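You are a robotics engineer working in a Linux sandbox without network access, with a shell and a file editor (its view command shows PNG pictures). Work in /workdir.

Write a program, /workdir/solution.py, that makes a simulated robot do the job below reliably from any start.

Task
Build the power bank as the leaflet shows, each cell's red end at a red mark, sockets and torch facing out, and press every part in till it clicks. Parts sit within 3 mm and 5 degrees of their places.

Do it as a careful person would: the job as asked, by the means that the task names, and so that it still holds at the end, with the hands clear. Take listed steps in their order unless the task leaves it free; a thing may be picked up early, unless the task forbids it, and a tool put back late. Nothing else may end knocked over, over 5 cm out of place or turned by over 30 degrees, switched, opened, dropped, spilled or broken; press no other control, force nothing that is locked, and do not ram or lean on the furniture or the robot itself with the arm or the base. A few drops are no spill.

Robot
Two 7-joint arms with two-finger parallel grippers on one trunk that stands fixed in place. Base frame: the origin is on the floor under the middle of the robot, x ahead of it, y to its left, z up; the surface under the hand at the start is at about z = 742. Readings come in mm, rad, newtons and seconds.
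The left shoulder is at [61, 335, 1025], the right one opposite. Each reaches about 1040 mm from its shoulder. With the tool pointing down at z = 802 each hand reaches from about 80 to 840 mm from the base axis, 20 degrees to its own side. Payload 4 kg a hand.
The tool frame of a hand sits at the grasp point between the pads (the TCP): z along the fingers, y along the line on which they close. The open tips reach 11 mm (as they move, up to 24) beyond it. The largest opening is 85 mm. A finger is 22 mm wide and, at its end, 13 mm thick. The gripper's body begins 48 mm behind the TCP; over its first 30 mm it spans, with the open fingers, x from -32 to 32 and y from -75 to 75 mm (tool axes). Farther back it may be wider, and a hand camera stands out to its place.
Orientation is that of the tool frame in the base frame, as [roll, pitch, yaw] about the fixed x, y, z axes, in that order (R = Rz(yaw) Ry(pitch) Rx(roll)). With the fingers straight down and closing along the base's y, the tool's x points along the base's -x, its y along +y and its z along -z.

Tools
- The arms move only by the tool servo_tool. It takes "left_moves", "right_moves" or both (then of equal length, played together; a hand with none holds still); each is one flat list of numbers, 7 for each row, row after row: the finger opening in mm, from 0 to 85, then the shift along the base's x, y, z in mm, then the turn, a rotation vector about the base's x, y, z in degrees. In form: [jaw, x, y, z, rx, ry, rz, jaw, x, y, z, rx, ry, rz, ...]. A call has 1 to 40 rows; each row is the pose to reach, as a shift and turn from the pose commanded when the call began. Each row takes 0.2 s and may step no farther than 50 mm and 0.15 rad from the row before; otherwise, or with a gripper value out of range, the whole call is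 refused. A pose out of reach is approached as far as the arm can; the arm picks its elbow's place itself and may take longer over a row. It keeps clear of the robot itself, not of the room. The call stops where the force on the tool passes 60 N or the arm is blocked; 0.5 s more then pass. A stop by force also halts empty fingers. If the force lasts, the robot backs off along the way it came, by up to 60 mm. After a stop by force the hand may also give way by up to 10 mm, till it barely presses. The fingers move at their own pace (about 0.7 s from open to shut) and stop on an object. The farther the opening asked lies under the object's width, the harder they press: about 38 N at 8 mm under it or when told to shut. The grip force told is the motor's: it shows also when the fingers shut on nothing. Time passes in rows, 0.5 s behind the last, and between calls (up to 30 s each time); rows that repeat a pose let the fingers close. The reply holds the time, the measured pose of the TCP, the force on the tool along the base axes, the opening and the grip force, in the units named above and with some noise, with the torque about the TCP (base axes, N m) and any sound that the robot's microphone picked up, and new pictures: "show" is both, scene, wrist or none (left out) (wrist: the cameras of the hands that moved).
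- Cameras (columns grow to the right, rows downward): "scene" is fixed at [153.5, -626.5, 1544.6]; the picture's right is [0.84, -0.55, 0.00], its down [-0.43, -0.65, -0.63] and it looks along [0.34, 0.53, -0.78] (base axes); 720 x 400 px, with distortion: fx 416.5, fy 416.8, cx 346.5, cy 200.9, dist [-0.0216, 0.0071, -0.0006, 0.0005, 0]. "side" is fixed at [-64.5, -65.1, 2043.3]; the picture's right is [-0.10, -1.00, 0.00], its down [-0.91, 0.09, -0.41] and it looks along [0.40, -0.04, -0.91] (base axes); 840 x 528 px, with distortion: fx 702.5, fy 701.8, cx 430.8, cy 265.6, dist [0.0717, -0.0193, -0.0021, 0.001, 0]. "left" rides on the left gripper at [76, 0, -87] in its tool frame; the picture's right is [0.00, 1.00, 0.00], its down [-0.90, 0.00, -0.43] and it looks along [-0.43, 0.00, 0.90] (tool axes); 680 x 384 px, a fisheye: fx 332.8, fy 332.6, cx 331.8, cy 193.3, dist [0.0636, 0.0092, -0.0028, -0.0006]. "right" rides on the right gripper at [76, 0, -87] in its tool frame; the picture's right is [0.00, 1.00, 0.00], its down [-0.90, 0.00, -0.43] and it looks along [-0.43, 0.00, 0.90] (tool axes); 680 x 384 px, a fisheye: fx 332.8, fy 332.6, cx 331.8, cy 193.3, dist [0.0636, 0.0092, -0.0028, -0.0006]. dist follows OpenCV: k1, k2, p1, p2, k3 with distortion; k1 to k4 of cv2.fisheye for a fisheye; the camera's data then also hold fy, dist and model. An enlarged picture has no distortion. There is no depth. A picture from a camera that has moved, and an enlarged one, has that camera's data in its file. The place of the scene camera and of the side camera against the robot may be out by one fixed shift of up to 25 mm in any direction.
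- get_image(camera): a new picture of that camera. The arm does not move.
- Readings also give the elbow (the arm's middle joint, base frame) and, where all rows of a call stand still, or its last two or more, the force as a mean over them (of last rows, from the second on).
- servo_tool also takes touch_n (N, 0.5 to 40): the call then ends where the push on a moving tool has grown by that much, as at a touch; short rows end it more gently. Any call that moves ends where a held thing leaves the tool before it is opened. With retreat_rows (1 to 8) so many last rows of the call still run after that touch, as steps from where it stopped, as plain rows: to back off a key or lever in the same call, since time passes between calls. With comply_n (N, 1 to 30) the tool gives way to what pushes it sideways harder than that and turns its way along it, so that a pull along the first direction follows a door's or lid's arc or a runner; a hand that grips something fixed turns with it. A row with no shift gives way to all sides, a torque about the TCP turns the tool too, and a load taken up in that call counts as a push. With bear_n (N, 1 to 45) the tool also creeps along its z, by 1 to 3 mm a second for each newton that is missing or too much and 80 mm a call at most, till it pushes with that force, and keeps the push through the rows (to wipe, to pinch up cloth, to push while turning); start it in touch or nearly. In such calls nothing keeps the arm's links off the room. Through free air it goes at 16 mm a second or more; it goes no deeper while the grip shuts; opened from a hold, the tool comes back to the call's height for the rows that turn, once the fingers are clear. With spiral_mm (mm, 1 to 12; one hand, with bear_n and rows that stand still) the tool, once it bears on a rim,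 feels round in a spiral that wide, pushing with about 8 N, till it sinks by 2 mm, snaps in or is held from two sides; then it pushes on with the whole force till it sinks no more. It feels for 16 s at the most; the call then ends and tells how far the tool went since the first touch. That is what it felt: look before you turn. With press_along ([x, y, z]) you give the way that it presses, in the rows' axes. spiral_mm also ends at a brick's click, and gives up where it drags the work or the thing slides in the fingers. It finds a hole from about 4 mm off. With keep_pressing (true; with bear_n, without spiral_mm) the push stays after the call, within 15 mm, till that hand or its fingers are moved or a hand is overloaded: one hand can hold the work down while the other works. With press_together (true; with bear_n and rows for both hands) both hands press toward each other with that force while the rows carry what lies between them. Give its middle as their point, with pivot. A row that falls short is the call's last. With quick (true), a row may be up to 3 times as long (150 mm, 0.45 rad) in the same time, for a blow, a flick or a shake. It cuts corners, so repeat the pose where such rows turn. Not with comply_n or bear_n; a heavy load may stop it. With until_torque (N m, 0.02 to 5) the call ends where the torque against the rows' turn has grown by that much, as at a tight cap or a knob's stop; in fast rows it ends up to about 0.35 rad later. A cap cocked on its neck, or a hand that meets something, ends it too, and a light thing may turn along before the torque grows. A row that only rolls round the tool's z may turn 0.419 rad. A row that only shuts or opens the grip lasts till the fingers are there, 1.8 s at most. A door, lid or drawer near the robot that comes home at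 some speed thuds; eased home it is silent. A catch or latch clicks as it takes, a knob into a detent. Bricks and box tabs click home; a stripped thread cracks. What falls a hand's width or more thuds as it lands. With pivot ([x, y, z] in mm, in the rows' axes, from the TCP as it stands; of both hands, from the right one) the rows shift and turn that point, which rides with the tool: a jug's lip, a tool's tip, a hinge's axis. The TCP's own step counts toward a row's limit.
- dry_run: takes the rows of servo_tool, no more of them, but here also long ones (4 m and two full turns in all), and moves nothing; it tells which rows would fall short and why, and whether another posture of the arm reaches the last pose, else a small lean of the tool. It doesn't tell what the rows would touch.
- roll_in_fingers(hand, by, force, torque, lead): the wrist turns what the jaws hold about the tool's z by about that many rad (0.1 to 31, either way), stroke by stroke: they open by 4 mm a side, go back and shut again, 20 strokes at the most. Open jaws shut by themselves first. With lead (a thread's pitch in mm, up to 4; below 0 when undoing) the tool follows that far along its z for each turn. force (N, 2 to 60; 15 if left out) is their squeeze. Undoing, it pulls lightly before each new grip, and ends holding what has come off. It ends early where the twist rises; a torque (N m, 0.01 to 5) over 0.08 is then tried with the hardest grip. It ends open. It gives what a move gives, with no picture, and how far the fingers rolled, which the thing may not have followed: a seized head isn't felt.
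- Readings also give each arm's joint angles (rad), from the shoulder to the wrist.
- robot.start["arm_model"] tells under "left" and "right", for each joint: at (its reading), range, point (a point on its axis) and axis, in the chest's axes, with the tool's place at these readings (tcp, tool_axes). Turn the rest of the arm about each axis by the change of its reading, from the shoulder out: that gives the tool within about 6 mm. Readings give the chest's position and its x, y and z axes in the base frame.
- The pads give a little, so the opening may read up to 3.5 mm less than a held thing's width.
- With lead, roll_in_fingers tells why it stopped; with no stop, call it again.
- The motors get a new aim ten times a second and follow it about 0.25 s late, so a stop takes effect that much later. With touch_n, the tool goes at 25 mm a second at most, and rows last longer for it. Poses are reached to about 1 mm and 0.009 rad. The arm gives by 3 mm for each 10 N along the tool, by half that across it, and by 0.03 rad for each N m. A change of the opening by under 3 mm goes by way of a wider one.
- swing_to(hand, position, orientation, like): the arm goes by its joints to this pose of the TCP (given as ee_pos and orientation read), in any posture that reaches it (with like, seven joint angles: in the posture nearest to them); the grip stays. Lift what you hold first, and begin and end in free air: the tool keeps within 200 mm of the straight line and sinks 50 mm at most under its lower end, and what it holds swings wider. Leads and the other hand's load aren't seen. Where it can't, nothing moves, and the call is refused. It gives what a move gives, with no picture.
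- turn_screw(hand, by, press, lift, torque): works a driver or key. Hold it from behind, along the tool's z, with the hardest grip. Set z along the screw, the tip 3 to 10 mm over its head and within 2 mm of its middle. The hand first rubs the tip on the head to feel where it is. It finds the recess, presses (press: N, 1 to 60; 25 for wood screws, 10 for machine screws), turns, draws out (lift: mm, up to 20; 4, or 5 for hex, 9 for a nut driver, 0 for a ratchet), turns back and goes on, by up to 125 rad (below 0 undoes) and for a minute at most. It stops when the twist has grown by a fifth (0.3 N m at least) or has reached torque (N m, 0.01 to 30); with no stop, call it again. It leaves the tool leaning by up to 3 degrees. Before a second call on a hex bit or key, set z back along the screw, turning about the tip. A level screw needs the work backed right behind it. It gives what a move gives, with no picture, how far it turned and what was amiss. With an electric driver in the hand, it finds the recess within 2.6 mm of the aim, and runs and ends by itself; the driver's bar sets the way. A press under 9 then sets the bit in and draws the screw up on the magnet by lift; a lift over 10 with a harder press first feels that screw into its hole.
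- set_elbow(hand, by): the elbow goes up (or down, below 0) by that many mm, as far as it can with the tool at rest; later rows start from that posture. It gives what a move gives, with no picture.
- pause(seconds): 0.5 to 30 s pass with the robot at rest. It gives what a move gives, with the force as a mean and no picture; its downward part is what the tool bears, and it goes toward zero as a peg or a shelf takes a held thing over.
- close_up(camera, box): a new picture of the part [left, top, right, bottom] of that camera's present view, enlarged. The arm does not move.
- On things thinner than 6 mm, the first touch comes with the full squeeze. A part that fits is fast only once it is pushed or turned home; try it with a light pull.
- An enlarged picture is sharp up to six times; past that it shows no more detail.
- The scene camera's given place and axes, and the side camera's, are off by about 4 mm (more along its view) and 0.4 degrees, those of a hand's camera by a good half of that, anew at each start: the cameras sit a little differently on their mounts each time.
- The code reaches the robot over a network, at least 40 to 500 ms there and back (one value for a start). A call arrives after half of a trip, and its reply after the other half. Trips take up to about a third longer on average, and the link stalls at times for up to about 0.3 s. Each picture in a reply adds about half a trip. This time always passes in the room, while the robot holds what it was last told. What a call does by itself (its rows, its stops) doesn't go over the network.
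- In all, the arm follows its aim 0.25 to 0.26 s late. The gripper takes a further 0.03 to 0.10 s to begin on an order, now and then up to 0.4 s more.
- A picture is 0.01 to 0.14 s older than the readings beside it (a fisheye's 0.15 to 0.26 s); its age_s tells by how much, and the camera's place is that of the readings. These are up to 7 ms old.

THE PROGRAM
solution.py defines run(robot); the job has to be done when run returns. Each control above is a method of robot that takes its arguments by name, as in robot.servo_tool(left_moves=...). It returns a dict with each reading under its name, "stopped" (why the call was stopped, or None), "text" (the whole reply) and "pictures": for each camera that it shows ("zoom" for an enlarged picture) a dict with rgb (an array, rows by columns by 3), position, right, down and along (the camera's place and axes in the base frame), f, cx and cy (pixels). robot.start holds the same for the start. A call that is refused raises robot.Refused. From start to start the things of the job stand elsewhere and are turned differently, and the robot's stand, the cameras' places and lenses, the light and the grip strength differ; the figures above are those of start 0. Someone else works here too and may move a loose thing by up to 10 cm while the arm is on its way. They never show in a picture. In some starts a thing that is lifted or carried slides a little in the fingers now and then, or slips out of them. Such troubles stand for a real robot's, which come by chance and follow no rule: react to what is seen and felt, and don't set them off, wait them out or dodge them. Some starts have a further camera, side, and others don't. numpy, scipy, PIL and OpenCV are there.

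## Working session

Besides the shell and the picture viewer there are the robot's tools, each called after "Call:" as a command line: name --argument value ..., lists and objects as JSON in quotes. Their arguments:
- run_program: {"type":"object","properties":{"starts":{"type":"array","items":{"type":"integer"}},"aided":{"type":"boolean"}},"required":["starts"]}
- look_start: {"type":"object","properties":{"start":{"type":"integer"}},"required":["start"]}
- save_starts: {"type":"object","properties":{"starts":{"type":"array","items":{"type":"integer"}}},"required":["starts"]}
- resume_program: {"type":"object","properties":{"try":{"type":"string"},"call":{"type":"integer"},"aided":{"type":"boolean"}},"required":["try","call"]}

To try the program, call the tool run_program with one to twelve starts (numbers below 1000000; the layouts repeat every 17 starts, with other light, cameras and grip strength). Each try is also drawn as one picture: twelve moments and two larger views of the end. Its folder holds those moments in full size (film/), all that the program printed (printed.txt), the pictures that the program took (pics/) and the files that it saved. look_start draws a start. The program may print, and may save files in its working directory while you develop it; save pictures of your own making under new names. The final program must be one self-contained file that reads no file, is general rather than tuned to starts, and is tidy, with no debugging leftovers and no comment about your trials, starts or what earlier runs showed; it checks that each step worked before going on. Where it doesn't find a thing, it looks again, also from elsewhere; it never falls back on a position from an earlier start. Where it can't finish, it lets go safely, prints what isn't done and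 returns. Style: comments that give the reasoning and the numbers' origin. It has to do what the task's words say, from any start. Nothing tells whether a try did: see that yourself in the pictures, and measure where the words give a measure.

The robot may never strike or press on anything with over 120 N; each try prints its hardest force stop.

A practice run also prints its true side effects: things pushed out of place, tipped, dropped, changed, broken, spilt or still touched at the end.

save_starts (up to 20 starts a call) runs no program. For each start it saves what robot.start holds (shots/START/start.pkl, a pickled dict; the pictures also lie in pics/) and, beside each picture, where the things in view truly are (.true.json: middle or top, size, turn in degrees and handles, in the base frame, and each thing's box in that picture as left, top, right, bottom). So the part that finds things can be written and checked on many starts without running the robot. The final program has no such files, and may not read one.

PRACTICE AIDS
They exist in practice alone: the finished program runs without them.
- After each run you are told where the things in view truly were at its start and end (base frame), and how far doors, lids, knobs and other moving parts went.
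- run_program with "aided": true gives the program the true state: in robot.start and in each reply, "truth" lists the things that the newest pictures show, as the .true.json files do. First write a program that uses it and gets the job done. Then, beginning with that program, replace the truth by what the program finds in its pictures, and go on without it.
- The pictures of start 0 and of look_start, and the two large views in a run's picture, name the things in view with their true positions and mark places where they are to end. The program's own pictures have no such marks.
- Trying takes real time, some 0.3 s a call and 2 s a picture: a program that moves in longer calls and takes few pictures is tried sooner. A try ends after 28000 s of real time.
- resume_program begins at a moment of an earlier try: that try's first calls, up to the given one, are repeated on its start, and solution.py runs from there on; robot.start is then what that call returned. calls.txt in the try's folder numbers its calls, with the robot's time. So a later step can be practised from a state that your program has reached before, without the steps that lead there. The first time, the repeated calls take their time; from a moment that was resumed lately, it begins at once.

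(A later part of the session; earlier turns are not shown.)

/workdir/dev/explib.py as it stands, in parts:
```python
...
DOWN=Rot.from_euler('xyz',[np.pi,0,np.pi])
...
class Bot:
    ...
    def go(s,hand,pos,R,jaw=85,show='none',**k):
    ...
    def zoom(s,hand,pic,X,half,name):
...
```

View /workdir/tmp/a.png

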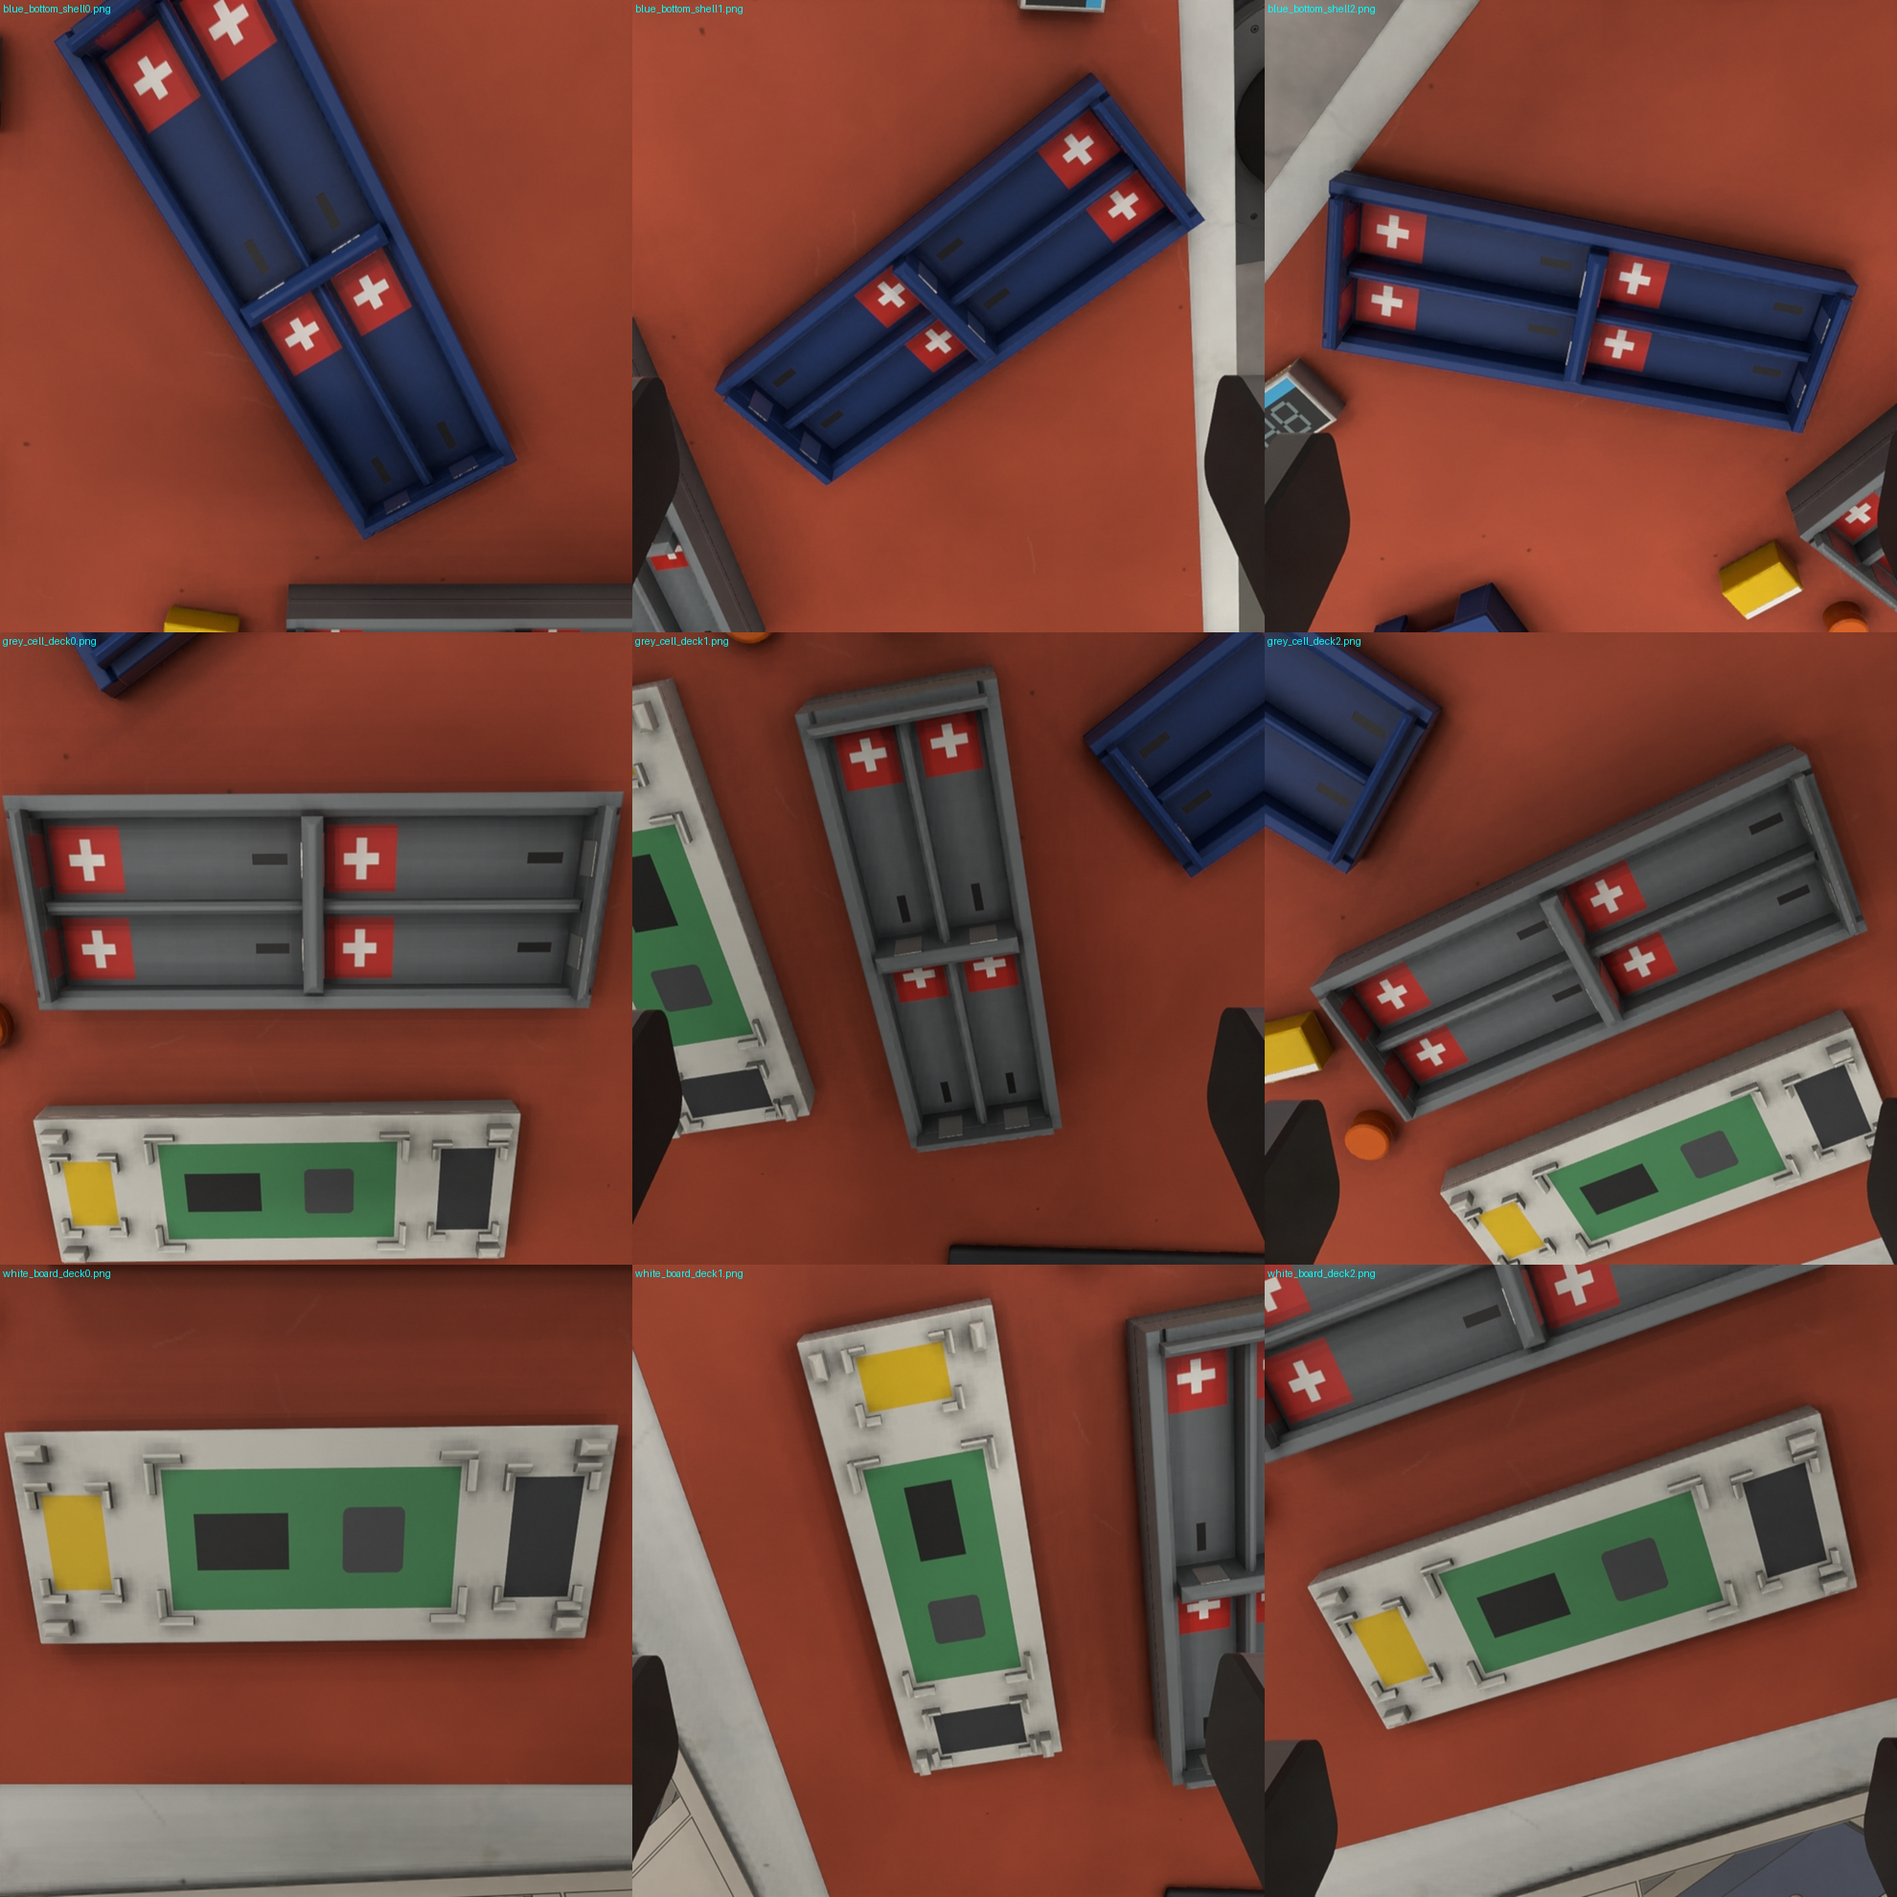

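View /workdir/tmp/b.png

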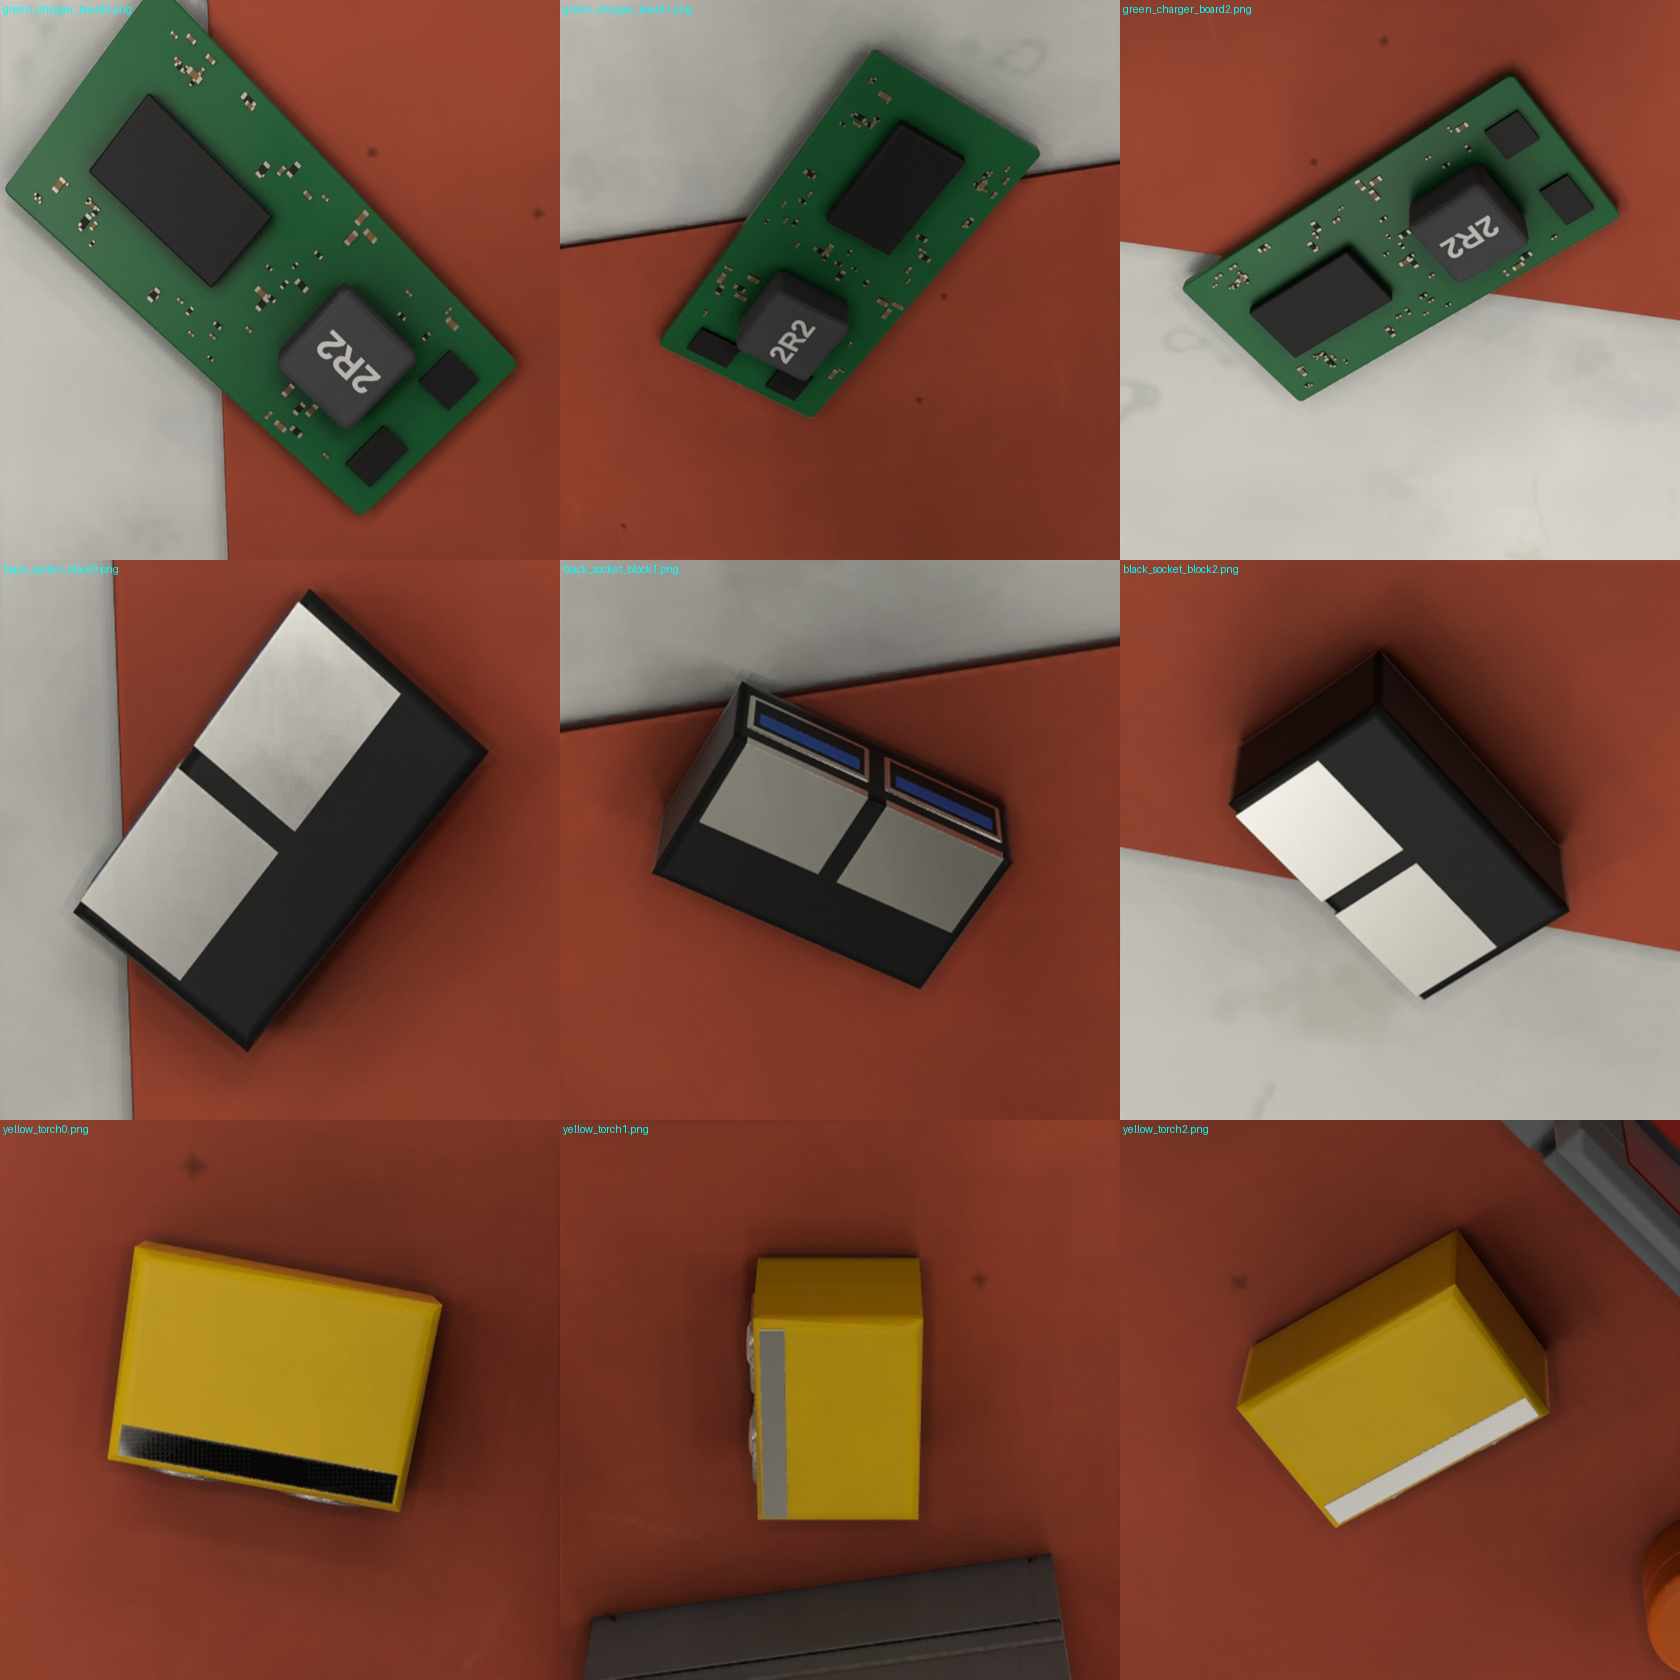

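View /workdir/tmp/c.png

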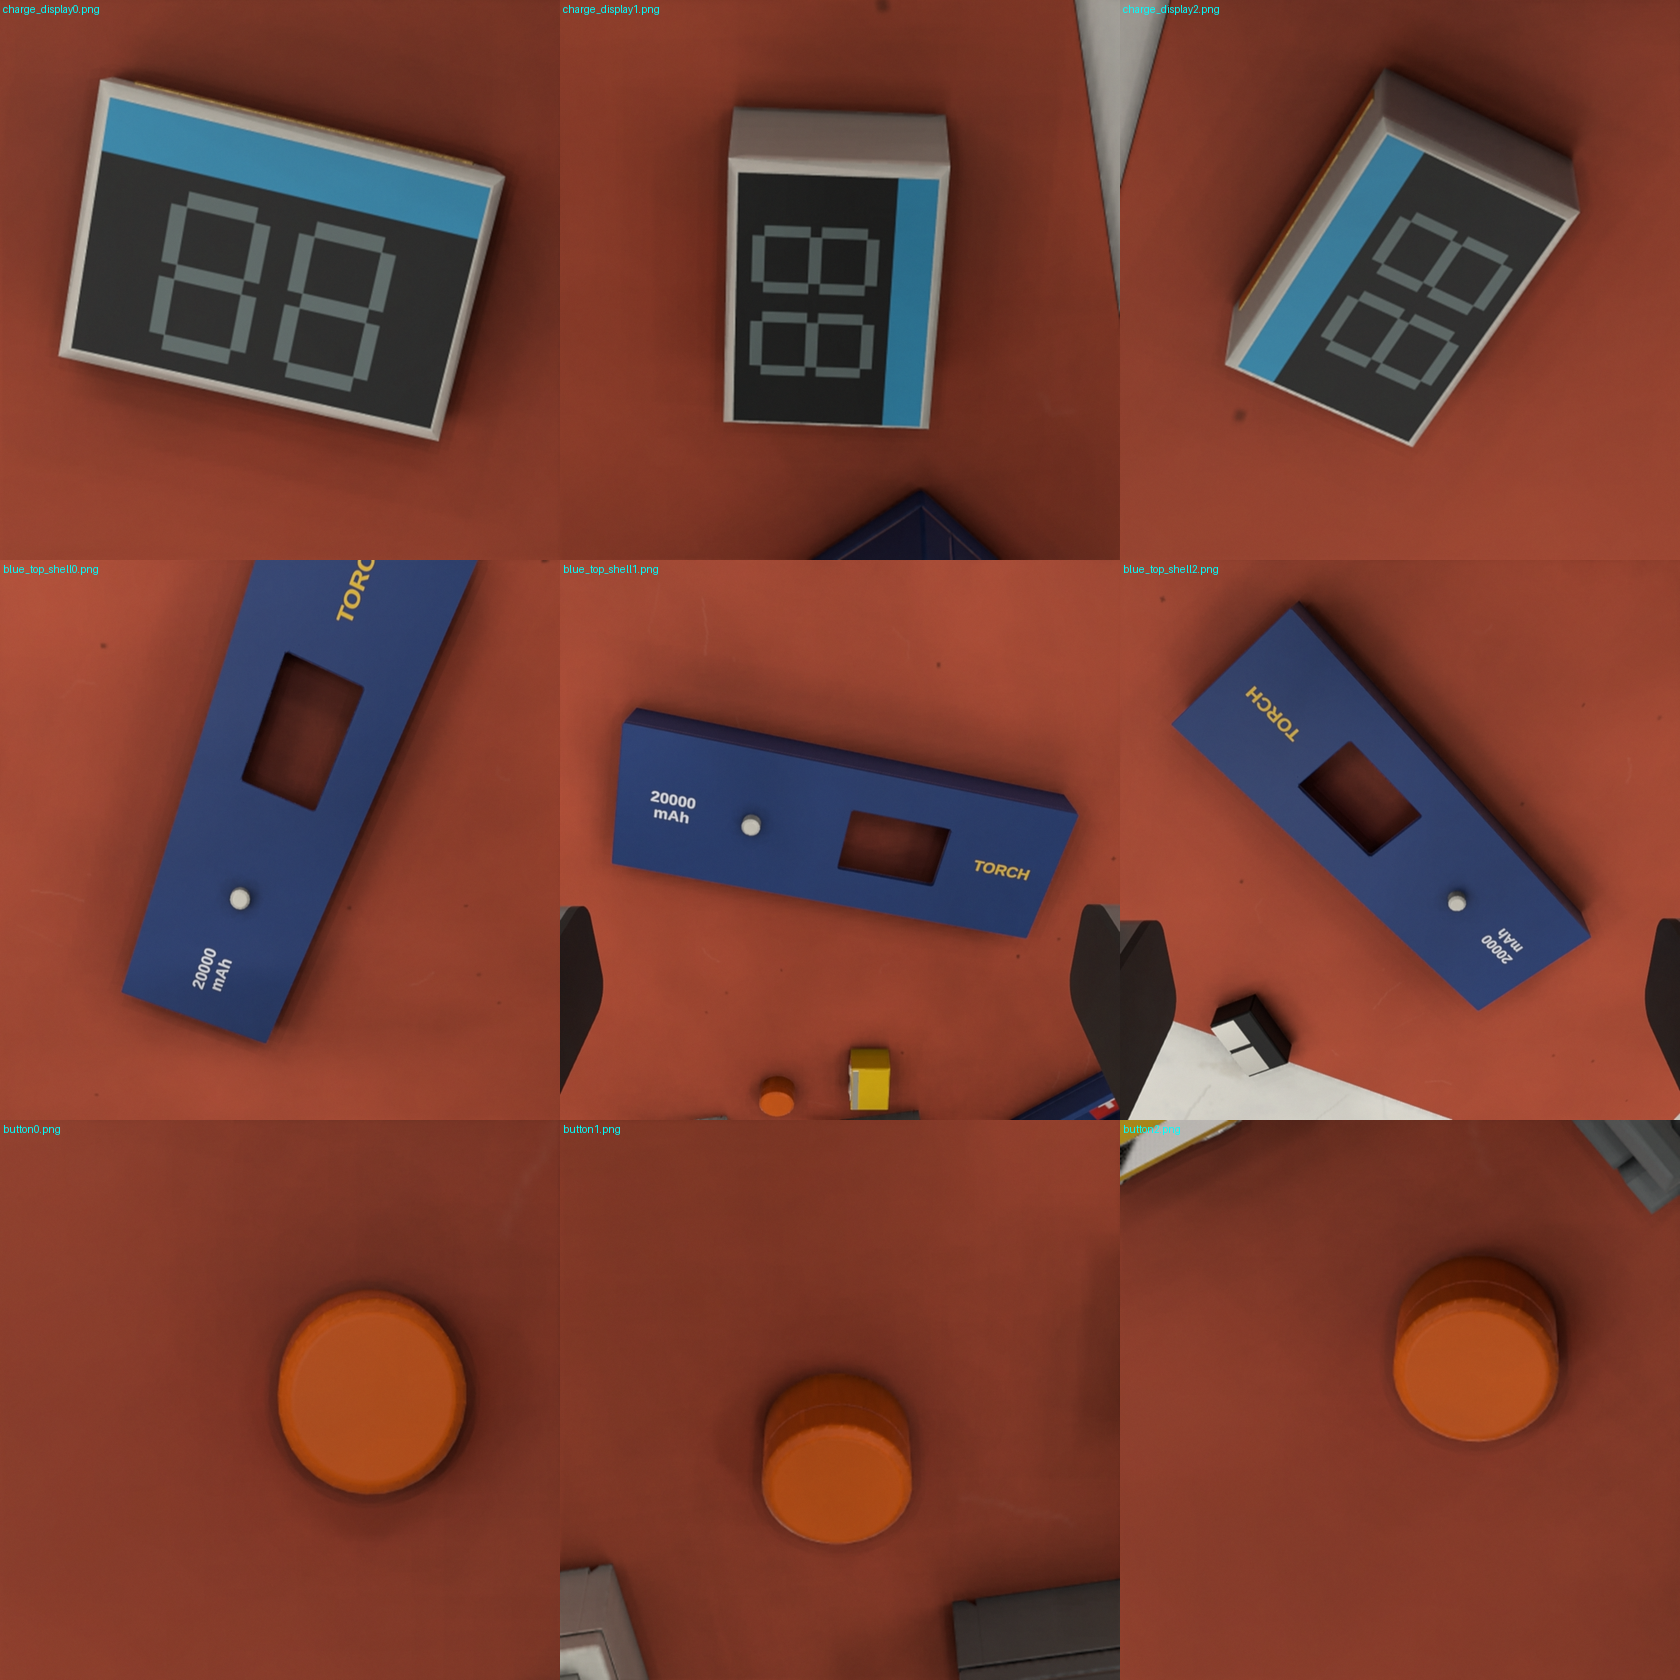

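View /workdir/tmp/d.png

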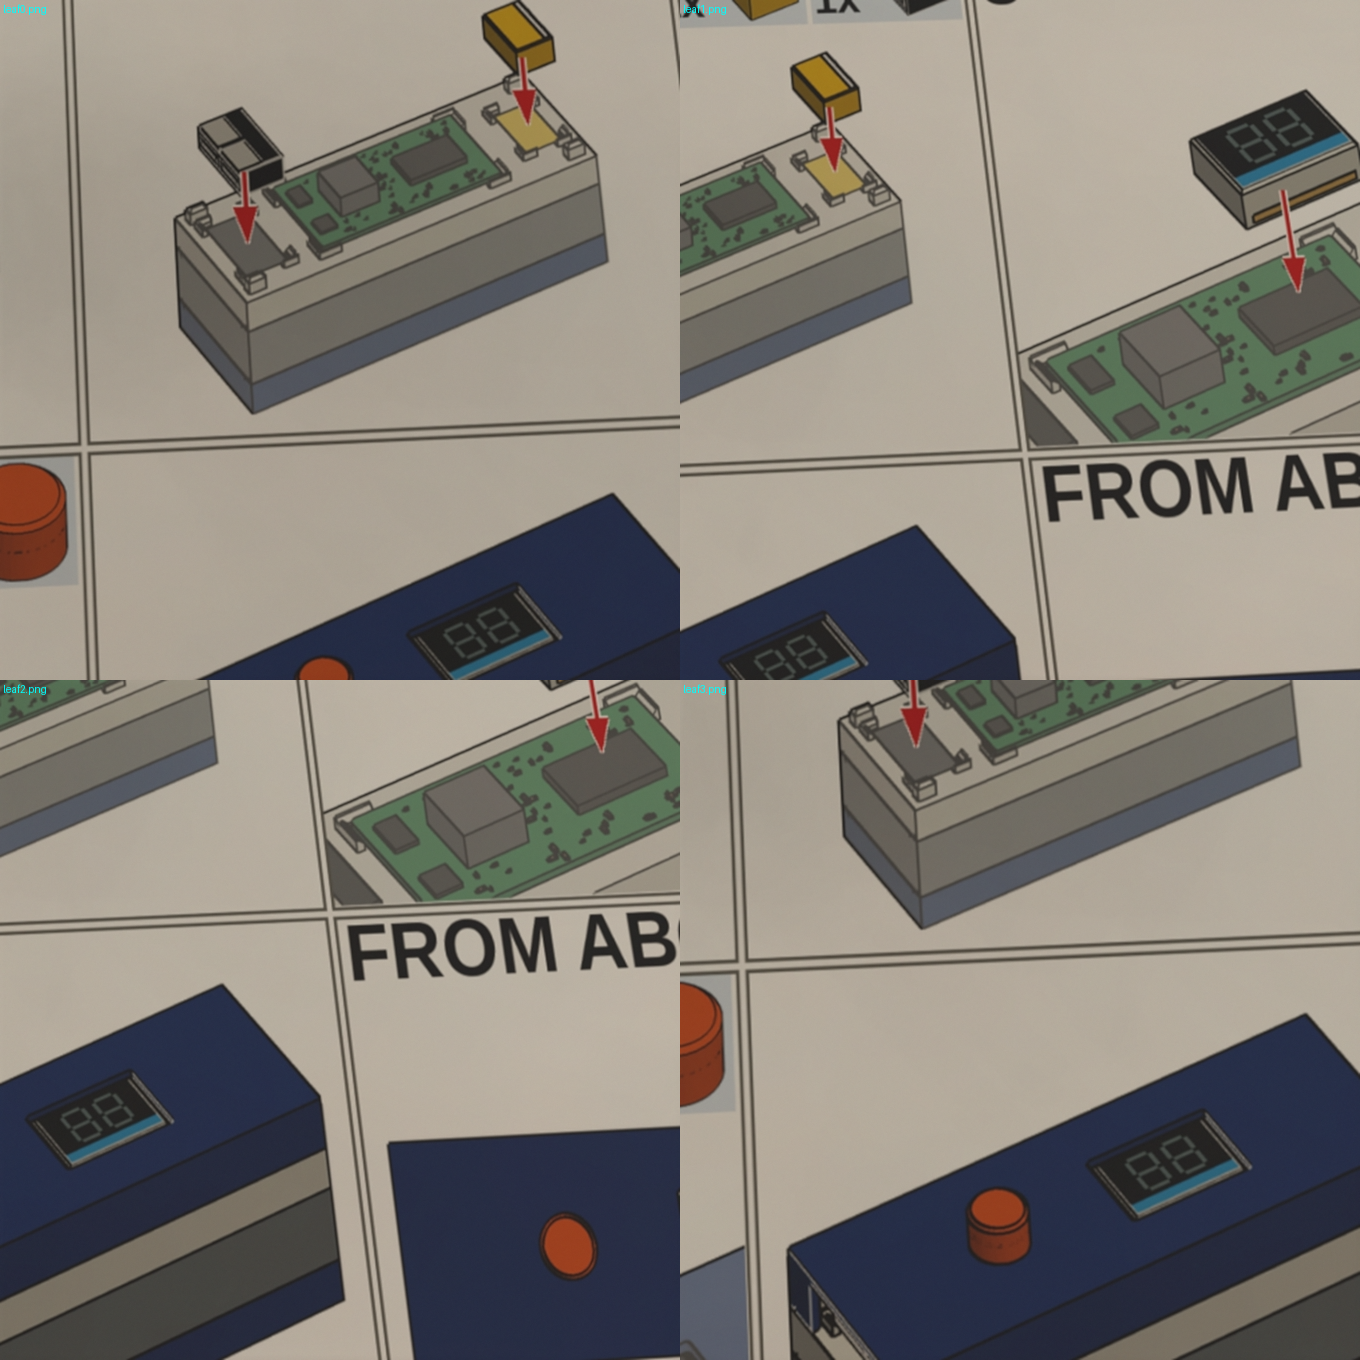

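```bash
cd /workdir; cat > dev/rec.py <<'E'
import pickle as _pk, time as _tm
class Rec:
    """development only: wraps the robot and keeps every call and reply"""
    def __init__(s,robot):
        s._r=robot; s.start=robot.start; s.Refused=robot.Refused; s.log=[('start',{},s._slim(robot.start))]; s.t0=_tm.time()
    def _slim(s,r):
        r=dict(r)
        if 'pictures' in r: r['pictures']={c:{k:v for k,v in p.items() if k!='rgb'} for c,p in r['pictures'].items()}
        return r
    def __getattr__(s,n):
        f=getattr(s._r,n)
        def call(**k):
            t=_tm.time(); r=f(**k); q=s._slim(r); q['real']=_tm.time()-t; s.log.append((n,k,q)); return r
        return call
    def save(s):
        _pk.dump(s.log,open('log.pkl','wb')); print('real time',round(_tm.time()-s.t0))
E
cat dev/rec.py dev/explib.py > solution.py; cat >> solution.py <<'E'
def run(robot):
    robot=Rec(robot)
    try: main(robot)
    finally: robot.save()
def main(robot):
    b=Bot(robot)
    b.go('left',[450,330,1050],DOWN)
    def pose(): return np.array(b.s['right_ee_pos']),Rot.from_euler('xyz',b.s['right_orientation'])
    def fine(pos,R,jaw,n=4):
        for i in range(n):
            p,Q=pose(); d=np.array(pos)-p; rv=np.degrees((R*Q.inv()).as_rotvec())
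            print('  err',d.round(2),rv.round(2))
            b.s=robot.servo_tool(right_moves=[float(x) for x in [jaw,*d,*rv]]*2)
        p,Q=pose(); d=np.array(pos)-p; rv=np.degrees((R*Q.inv()).as_rotvec())
        print('  err',d.round(2),rv.round(2))
    R=Rot.from_euler('z',20,degrees=True)*DOWN
    b.go('right',[600,-350,850],R); fine([600,-350,850],R,85)
    b.s=robot.pause(seconds=1); print(b.s['text'])
    b.s=robot.pause(seconds=1); print(b.s['right_ee_pos'])
    for jaw in (0,10,18,30,40,51,65,75,85):
        b.go('right',[600,-350,775],R,jaw=jaw); b.s=robot.servo_tool(right_moves=[jaw,0,0,0,0,0,0]*3)
        rows=[]
        for i in range(1,31): rows+=[jaw,0,0,-i*1.0,0,0,0]
        b.s=robot.servo_tool(right_moves=rows,touch_n=3)
        print('TOUCH',jaw,b.s['right_opening'],b.s['right_ee_pos'],b.s['right_force'],b.s['stopped'])
        if jaw==0: print(b.s['text'])
        b.s=robot.pause(seconds=.5); print('   ',b.s['right_ee_pos'],b.s['right_force'])
        b.s=robot.servo_tool(right_moves=[jaw,0,0,-2,0,0,0]*3); print('   ',b.s['right_ee_pos'],b.s['right_force'])
        b.s=robot.servo_tool(right_moves=[jaw,0,0,-2,0,0,0]*3); print('   ',b.s['right_ee_pos'],b.s['right_force'])
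        b.s=robot.servo_tool(right_moves=[jaw,0,0,25,0,0,0]*2)
    c=np.array([545,-115,756])
    b.go('right',[600,-300,900],R)
    for yaw,tilt,roll,h in [(0,0,0,200),(45,0,0,170),(90,0,0,200),(135,0,0,170),(180,0,0,200),(180,-20,0,200),(225,0,0,200),(270,0,0,200),(200,0,20,200),(130,0,-20,200),(60,-20,0,200),(30,12,0,200)]:
        R=Rot.from_euler('z',yaw,degrees=True)*DOWN*Rot.from_euler('yx',[tilt,roll],degrees=True)
        cam=c-R.apply([-0.3,0,0.954])*h
        s=b.go('right',cam-R.apply([76,0,-87]),R)
        b.s=robot.servo_tool(right_moves=[85,0,0,0,0,0,0],show='wrist')
        print(b.s['right_joint angles'])
        b.zoom('right',b.s['pictures']['right'],c,150,f'cal{yaw}_{tilt}_{roll}')
    print(robot.dry_run(right_moves=[85,0,0,0,0,0,-90,85,400,0,0,0,0,-90])['text'])
    print(robot.dry_run(right_moves=[85,0,0,0,0,0,90]))
E
```

```text
(no output)
```

Call:
run_program --starts '[0]' --aided true

```text
start 0: the program ran to its end; ended at 155 s after 110 calls; force stops 0; side effects: none; picture: runs/005_start0/film.png
truly, at the start (base frame, mm): blue bottom shell middle [385.0, -175.0, 751.0], turned -150.0 degrees; green cell middle [398.0, 325.0, 749.0], turned -3.0 degrees; green cell middle [467.0, 191.0, 755.0], turned 77.0 degrees; green cell middle [522.0, 180.0, 758.0], turned 148.0 degrees; green cell middle [629.0, 131.0, 751.0], turned -113.0 degrees; grey cell deck middle [510.0, -110.0, 756.0], turned -90.0 degrees; green cell middle [365.0, 139.0, 757.0], turned -28.0 degrees; green cell middle [424.0, 111.0, 755.0], turned -103.0 degrees; green cell middle [473.0, 100.0, 755.0], turned -103.0 degrees; green cell middle [521.0, 89.0, 755.0], turned 77.0 degrees; white board deck middle [596.0, -121.0, 751.0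], turned -89.0 degrees; green charger board middle [392.0, -451.0, 747.0], turned -134.0 degrees; black socket block middle [482.0, -447.0, 747.0], turned 51.0 degrees; yellow torch middle [503.0, -214.0, 748.0], turned -10.0 degrees; charge display middle [338.0, -269.0, 747.0], turned -103.0 degrees; blue top shell middle [494.0, -336.0, 752.0], turned 158.0 degrees
truly, at the end (base frame, mm): blue bottom shell middle [385.0, -175.0, 751.0], turned -150.0 degrees; green cell middle [398.0, 325.0, 749.0], turned -3.0 degrees; green cell middle [467.0, 191.0, 755.0], turned 77.0 degrees; green cell middle [522.0, 180.0, 758.0], turned 148.0 degrees; green cell middle [629.0, 131.0, 751.0], turned -113.0 degrees; grey cell deck middle [510.0, -110.0, 756.0], turned -90.0 degrees; green cell middle [365.0, 139.0, 757.0], turned -28.0 degrees; green cell middle [424.0, 111.0, 755.0], turned -103.0 degrees; green cell middle [473.0, 100.0, 755.0], turned -103.0 degrees; green cell middle [521.0, 89.0, 755.0], turned 77.0 degrees; white board deck middle [596.0, -121.0, 751.0], turned -89.0 degrees; green charger board middle [392.0, -451.0, 747.0], turned -134.0 degrees; black socket block middle [482.0, -447.0, 747.0], turned 51.0 degrees; yellow torch middle [503.0, -214.0, 748.0], turned -10.0 degrees; charge display middle [338.0, -269.0, 747.0], turned -103.0 degrees; blue top shell middle [494.0, -336.0, 752.0], turned 158.0 degrees
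rt by 1.0 mm and 0.838 rad; no clear posture reaches the last pose from here)
{'stopped': None, 'text': 'every row is in reach', 'every row is in reach': '', 'truth': [{'name': 'blue bottom shell', 'centre': [385.0, -175.0, 751.0], 'size': [148.0, 51.0, 18.0], 'yaw': -150.0, 'tilt': 0, 'foot_top_z': [742.0, 760.0]}, {'name': 'green cell', 'centre': [398.0, 325.0, 749.0], 'size': [65.0, 18.0, 18.0], 'yaw': -3.0, 'tilt': 177, 'foot_top_z': [740.0, 759.0]}, {'name': 'green cell', 'centre': [467.0, 191.0, 755.0], 'size': [65.0, 18.0, 18.0], 'yaw': 77.0, 'tilt': 87, 'foot_top_z': [746.0, 765.0]}, {'name': 'green cell', 'centre': [522.0, 180.0, 758.0], 'size': [65.0, 18.0, 18.0], 'yaw': 148.0, 'tilt': 0, 'foot_top_z': [749.0, 767.0]}, {'name': 'green cell', 'centre': [629.0, 131.0, 751.0], 'size': [65.0, 18.0, 18.0], 'yaw': -113.0, 'tilt': 0, 'foot_top_z': [742.0, 760.0]}, {'name': 'grey cell deck', 'centre': [510.0, -110.0, 756.0], 'size': [148.0, 51.0, 28.0], 'yaw': -90.0, 'tilt': 0, 'foot_top_z': [742.0, 770.0]}, {'name': 'green cell', 'centre': [365.0, 139.0, 757.0], 'size': [65.0, 18.0, 18.0], 'yaw': -28.0, 'tilt': 10, 'foot_top_z': [743.0, 772.0]}, {'name': 'green cell', 'centre': [424.0, 111.0, 755.0], 'size': [65.0, 18.0, 18.0], 'yaw': -103.0, 'tilt': 0, 'foot_top_z': [746.0, 764.0]}, {'name': 'green cell', 'centre': [473.0, 100.0, 755.0], 'size': [65.0, 18.0, 18.0], 'yaw': -103.0, 'tilt': 0, 'foot_top_z': [746.0, 764.0]}, {'name': 'green cell', 'centre': [521.0, 89.0, 755.0], 'size': [65.0, 18.0, 18.0], 'yaw': 77.0, 'tilt': 0, 'foot_top_z': [746.0, 764.0]}, {'name': 'white board deck', 'centre': [596.0, -121.0, 751.0], 'size': [148.0, 51.0, 18.0], 'yaw': -89.0, 'tilt': 0, 'foot_top_z': [742.0, 760.0]}, {'name': 'green charger board', 'centre': [392.0, -451.0, 747.0],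 'size': [76.0, 36.0, 11.0], 'yaw': -134.0, 'tilt': 0, 'foot_top_z': [742.0, 753.0]}, {'name': 'black socket block', 'centre': [482.0, -447.0, 747.0], 'size': [18.0, 30.0, 11.0], 'yaw': 51.0, 'tilt': 0, 'foot_top_z': [742.0, 753.0]}, {'name': 'yellow torch', 'centre': [503.0, -214.0, 748.0], 'size': [16.0, 24.0, 12.0], 'yaw': -10.0, 'tilt': 0, 'foot_top_z': [742.0, 754.0]}, {'name': 'charge display', 'centre': [338.0, -269.0, 747.0], 'size': [32.0, 21.0, 10.0], 'yaw': -103.0, 'tilt': 0, 'foot_top_z': [742.0, 752.0]}, {'name': 'blue top shell', 'centre': [494.0, -336.0, 752.0], 'size': [148.0, 51.0, 20.0], 'yaw': 158.0, 'tilt': 0, 'foot_top_z': [742.0, 762.0]}], 'pictures': {}}
real time 103
```

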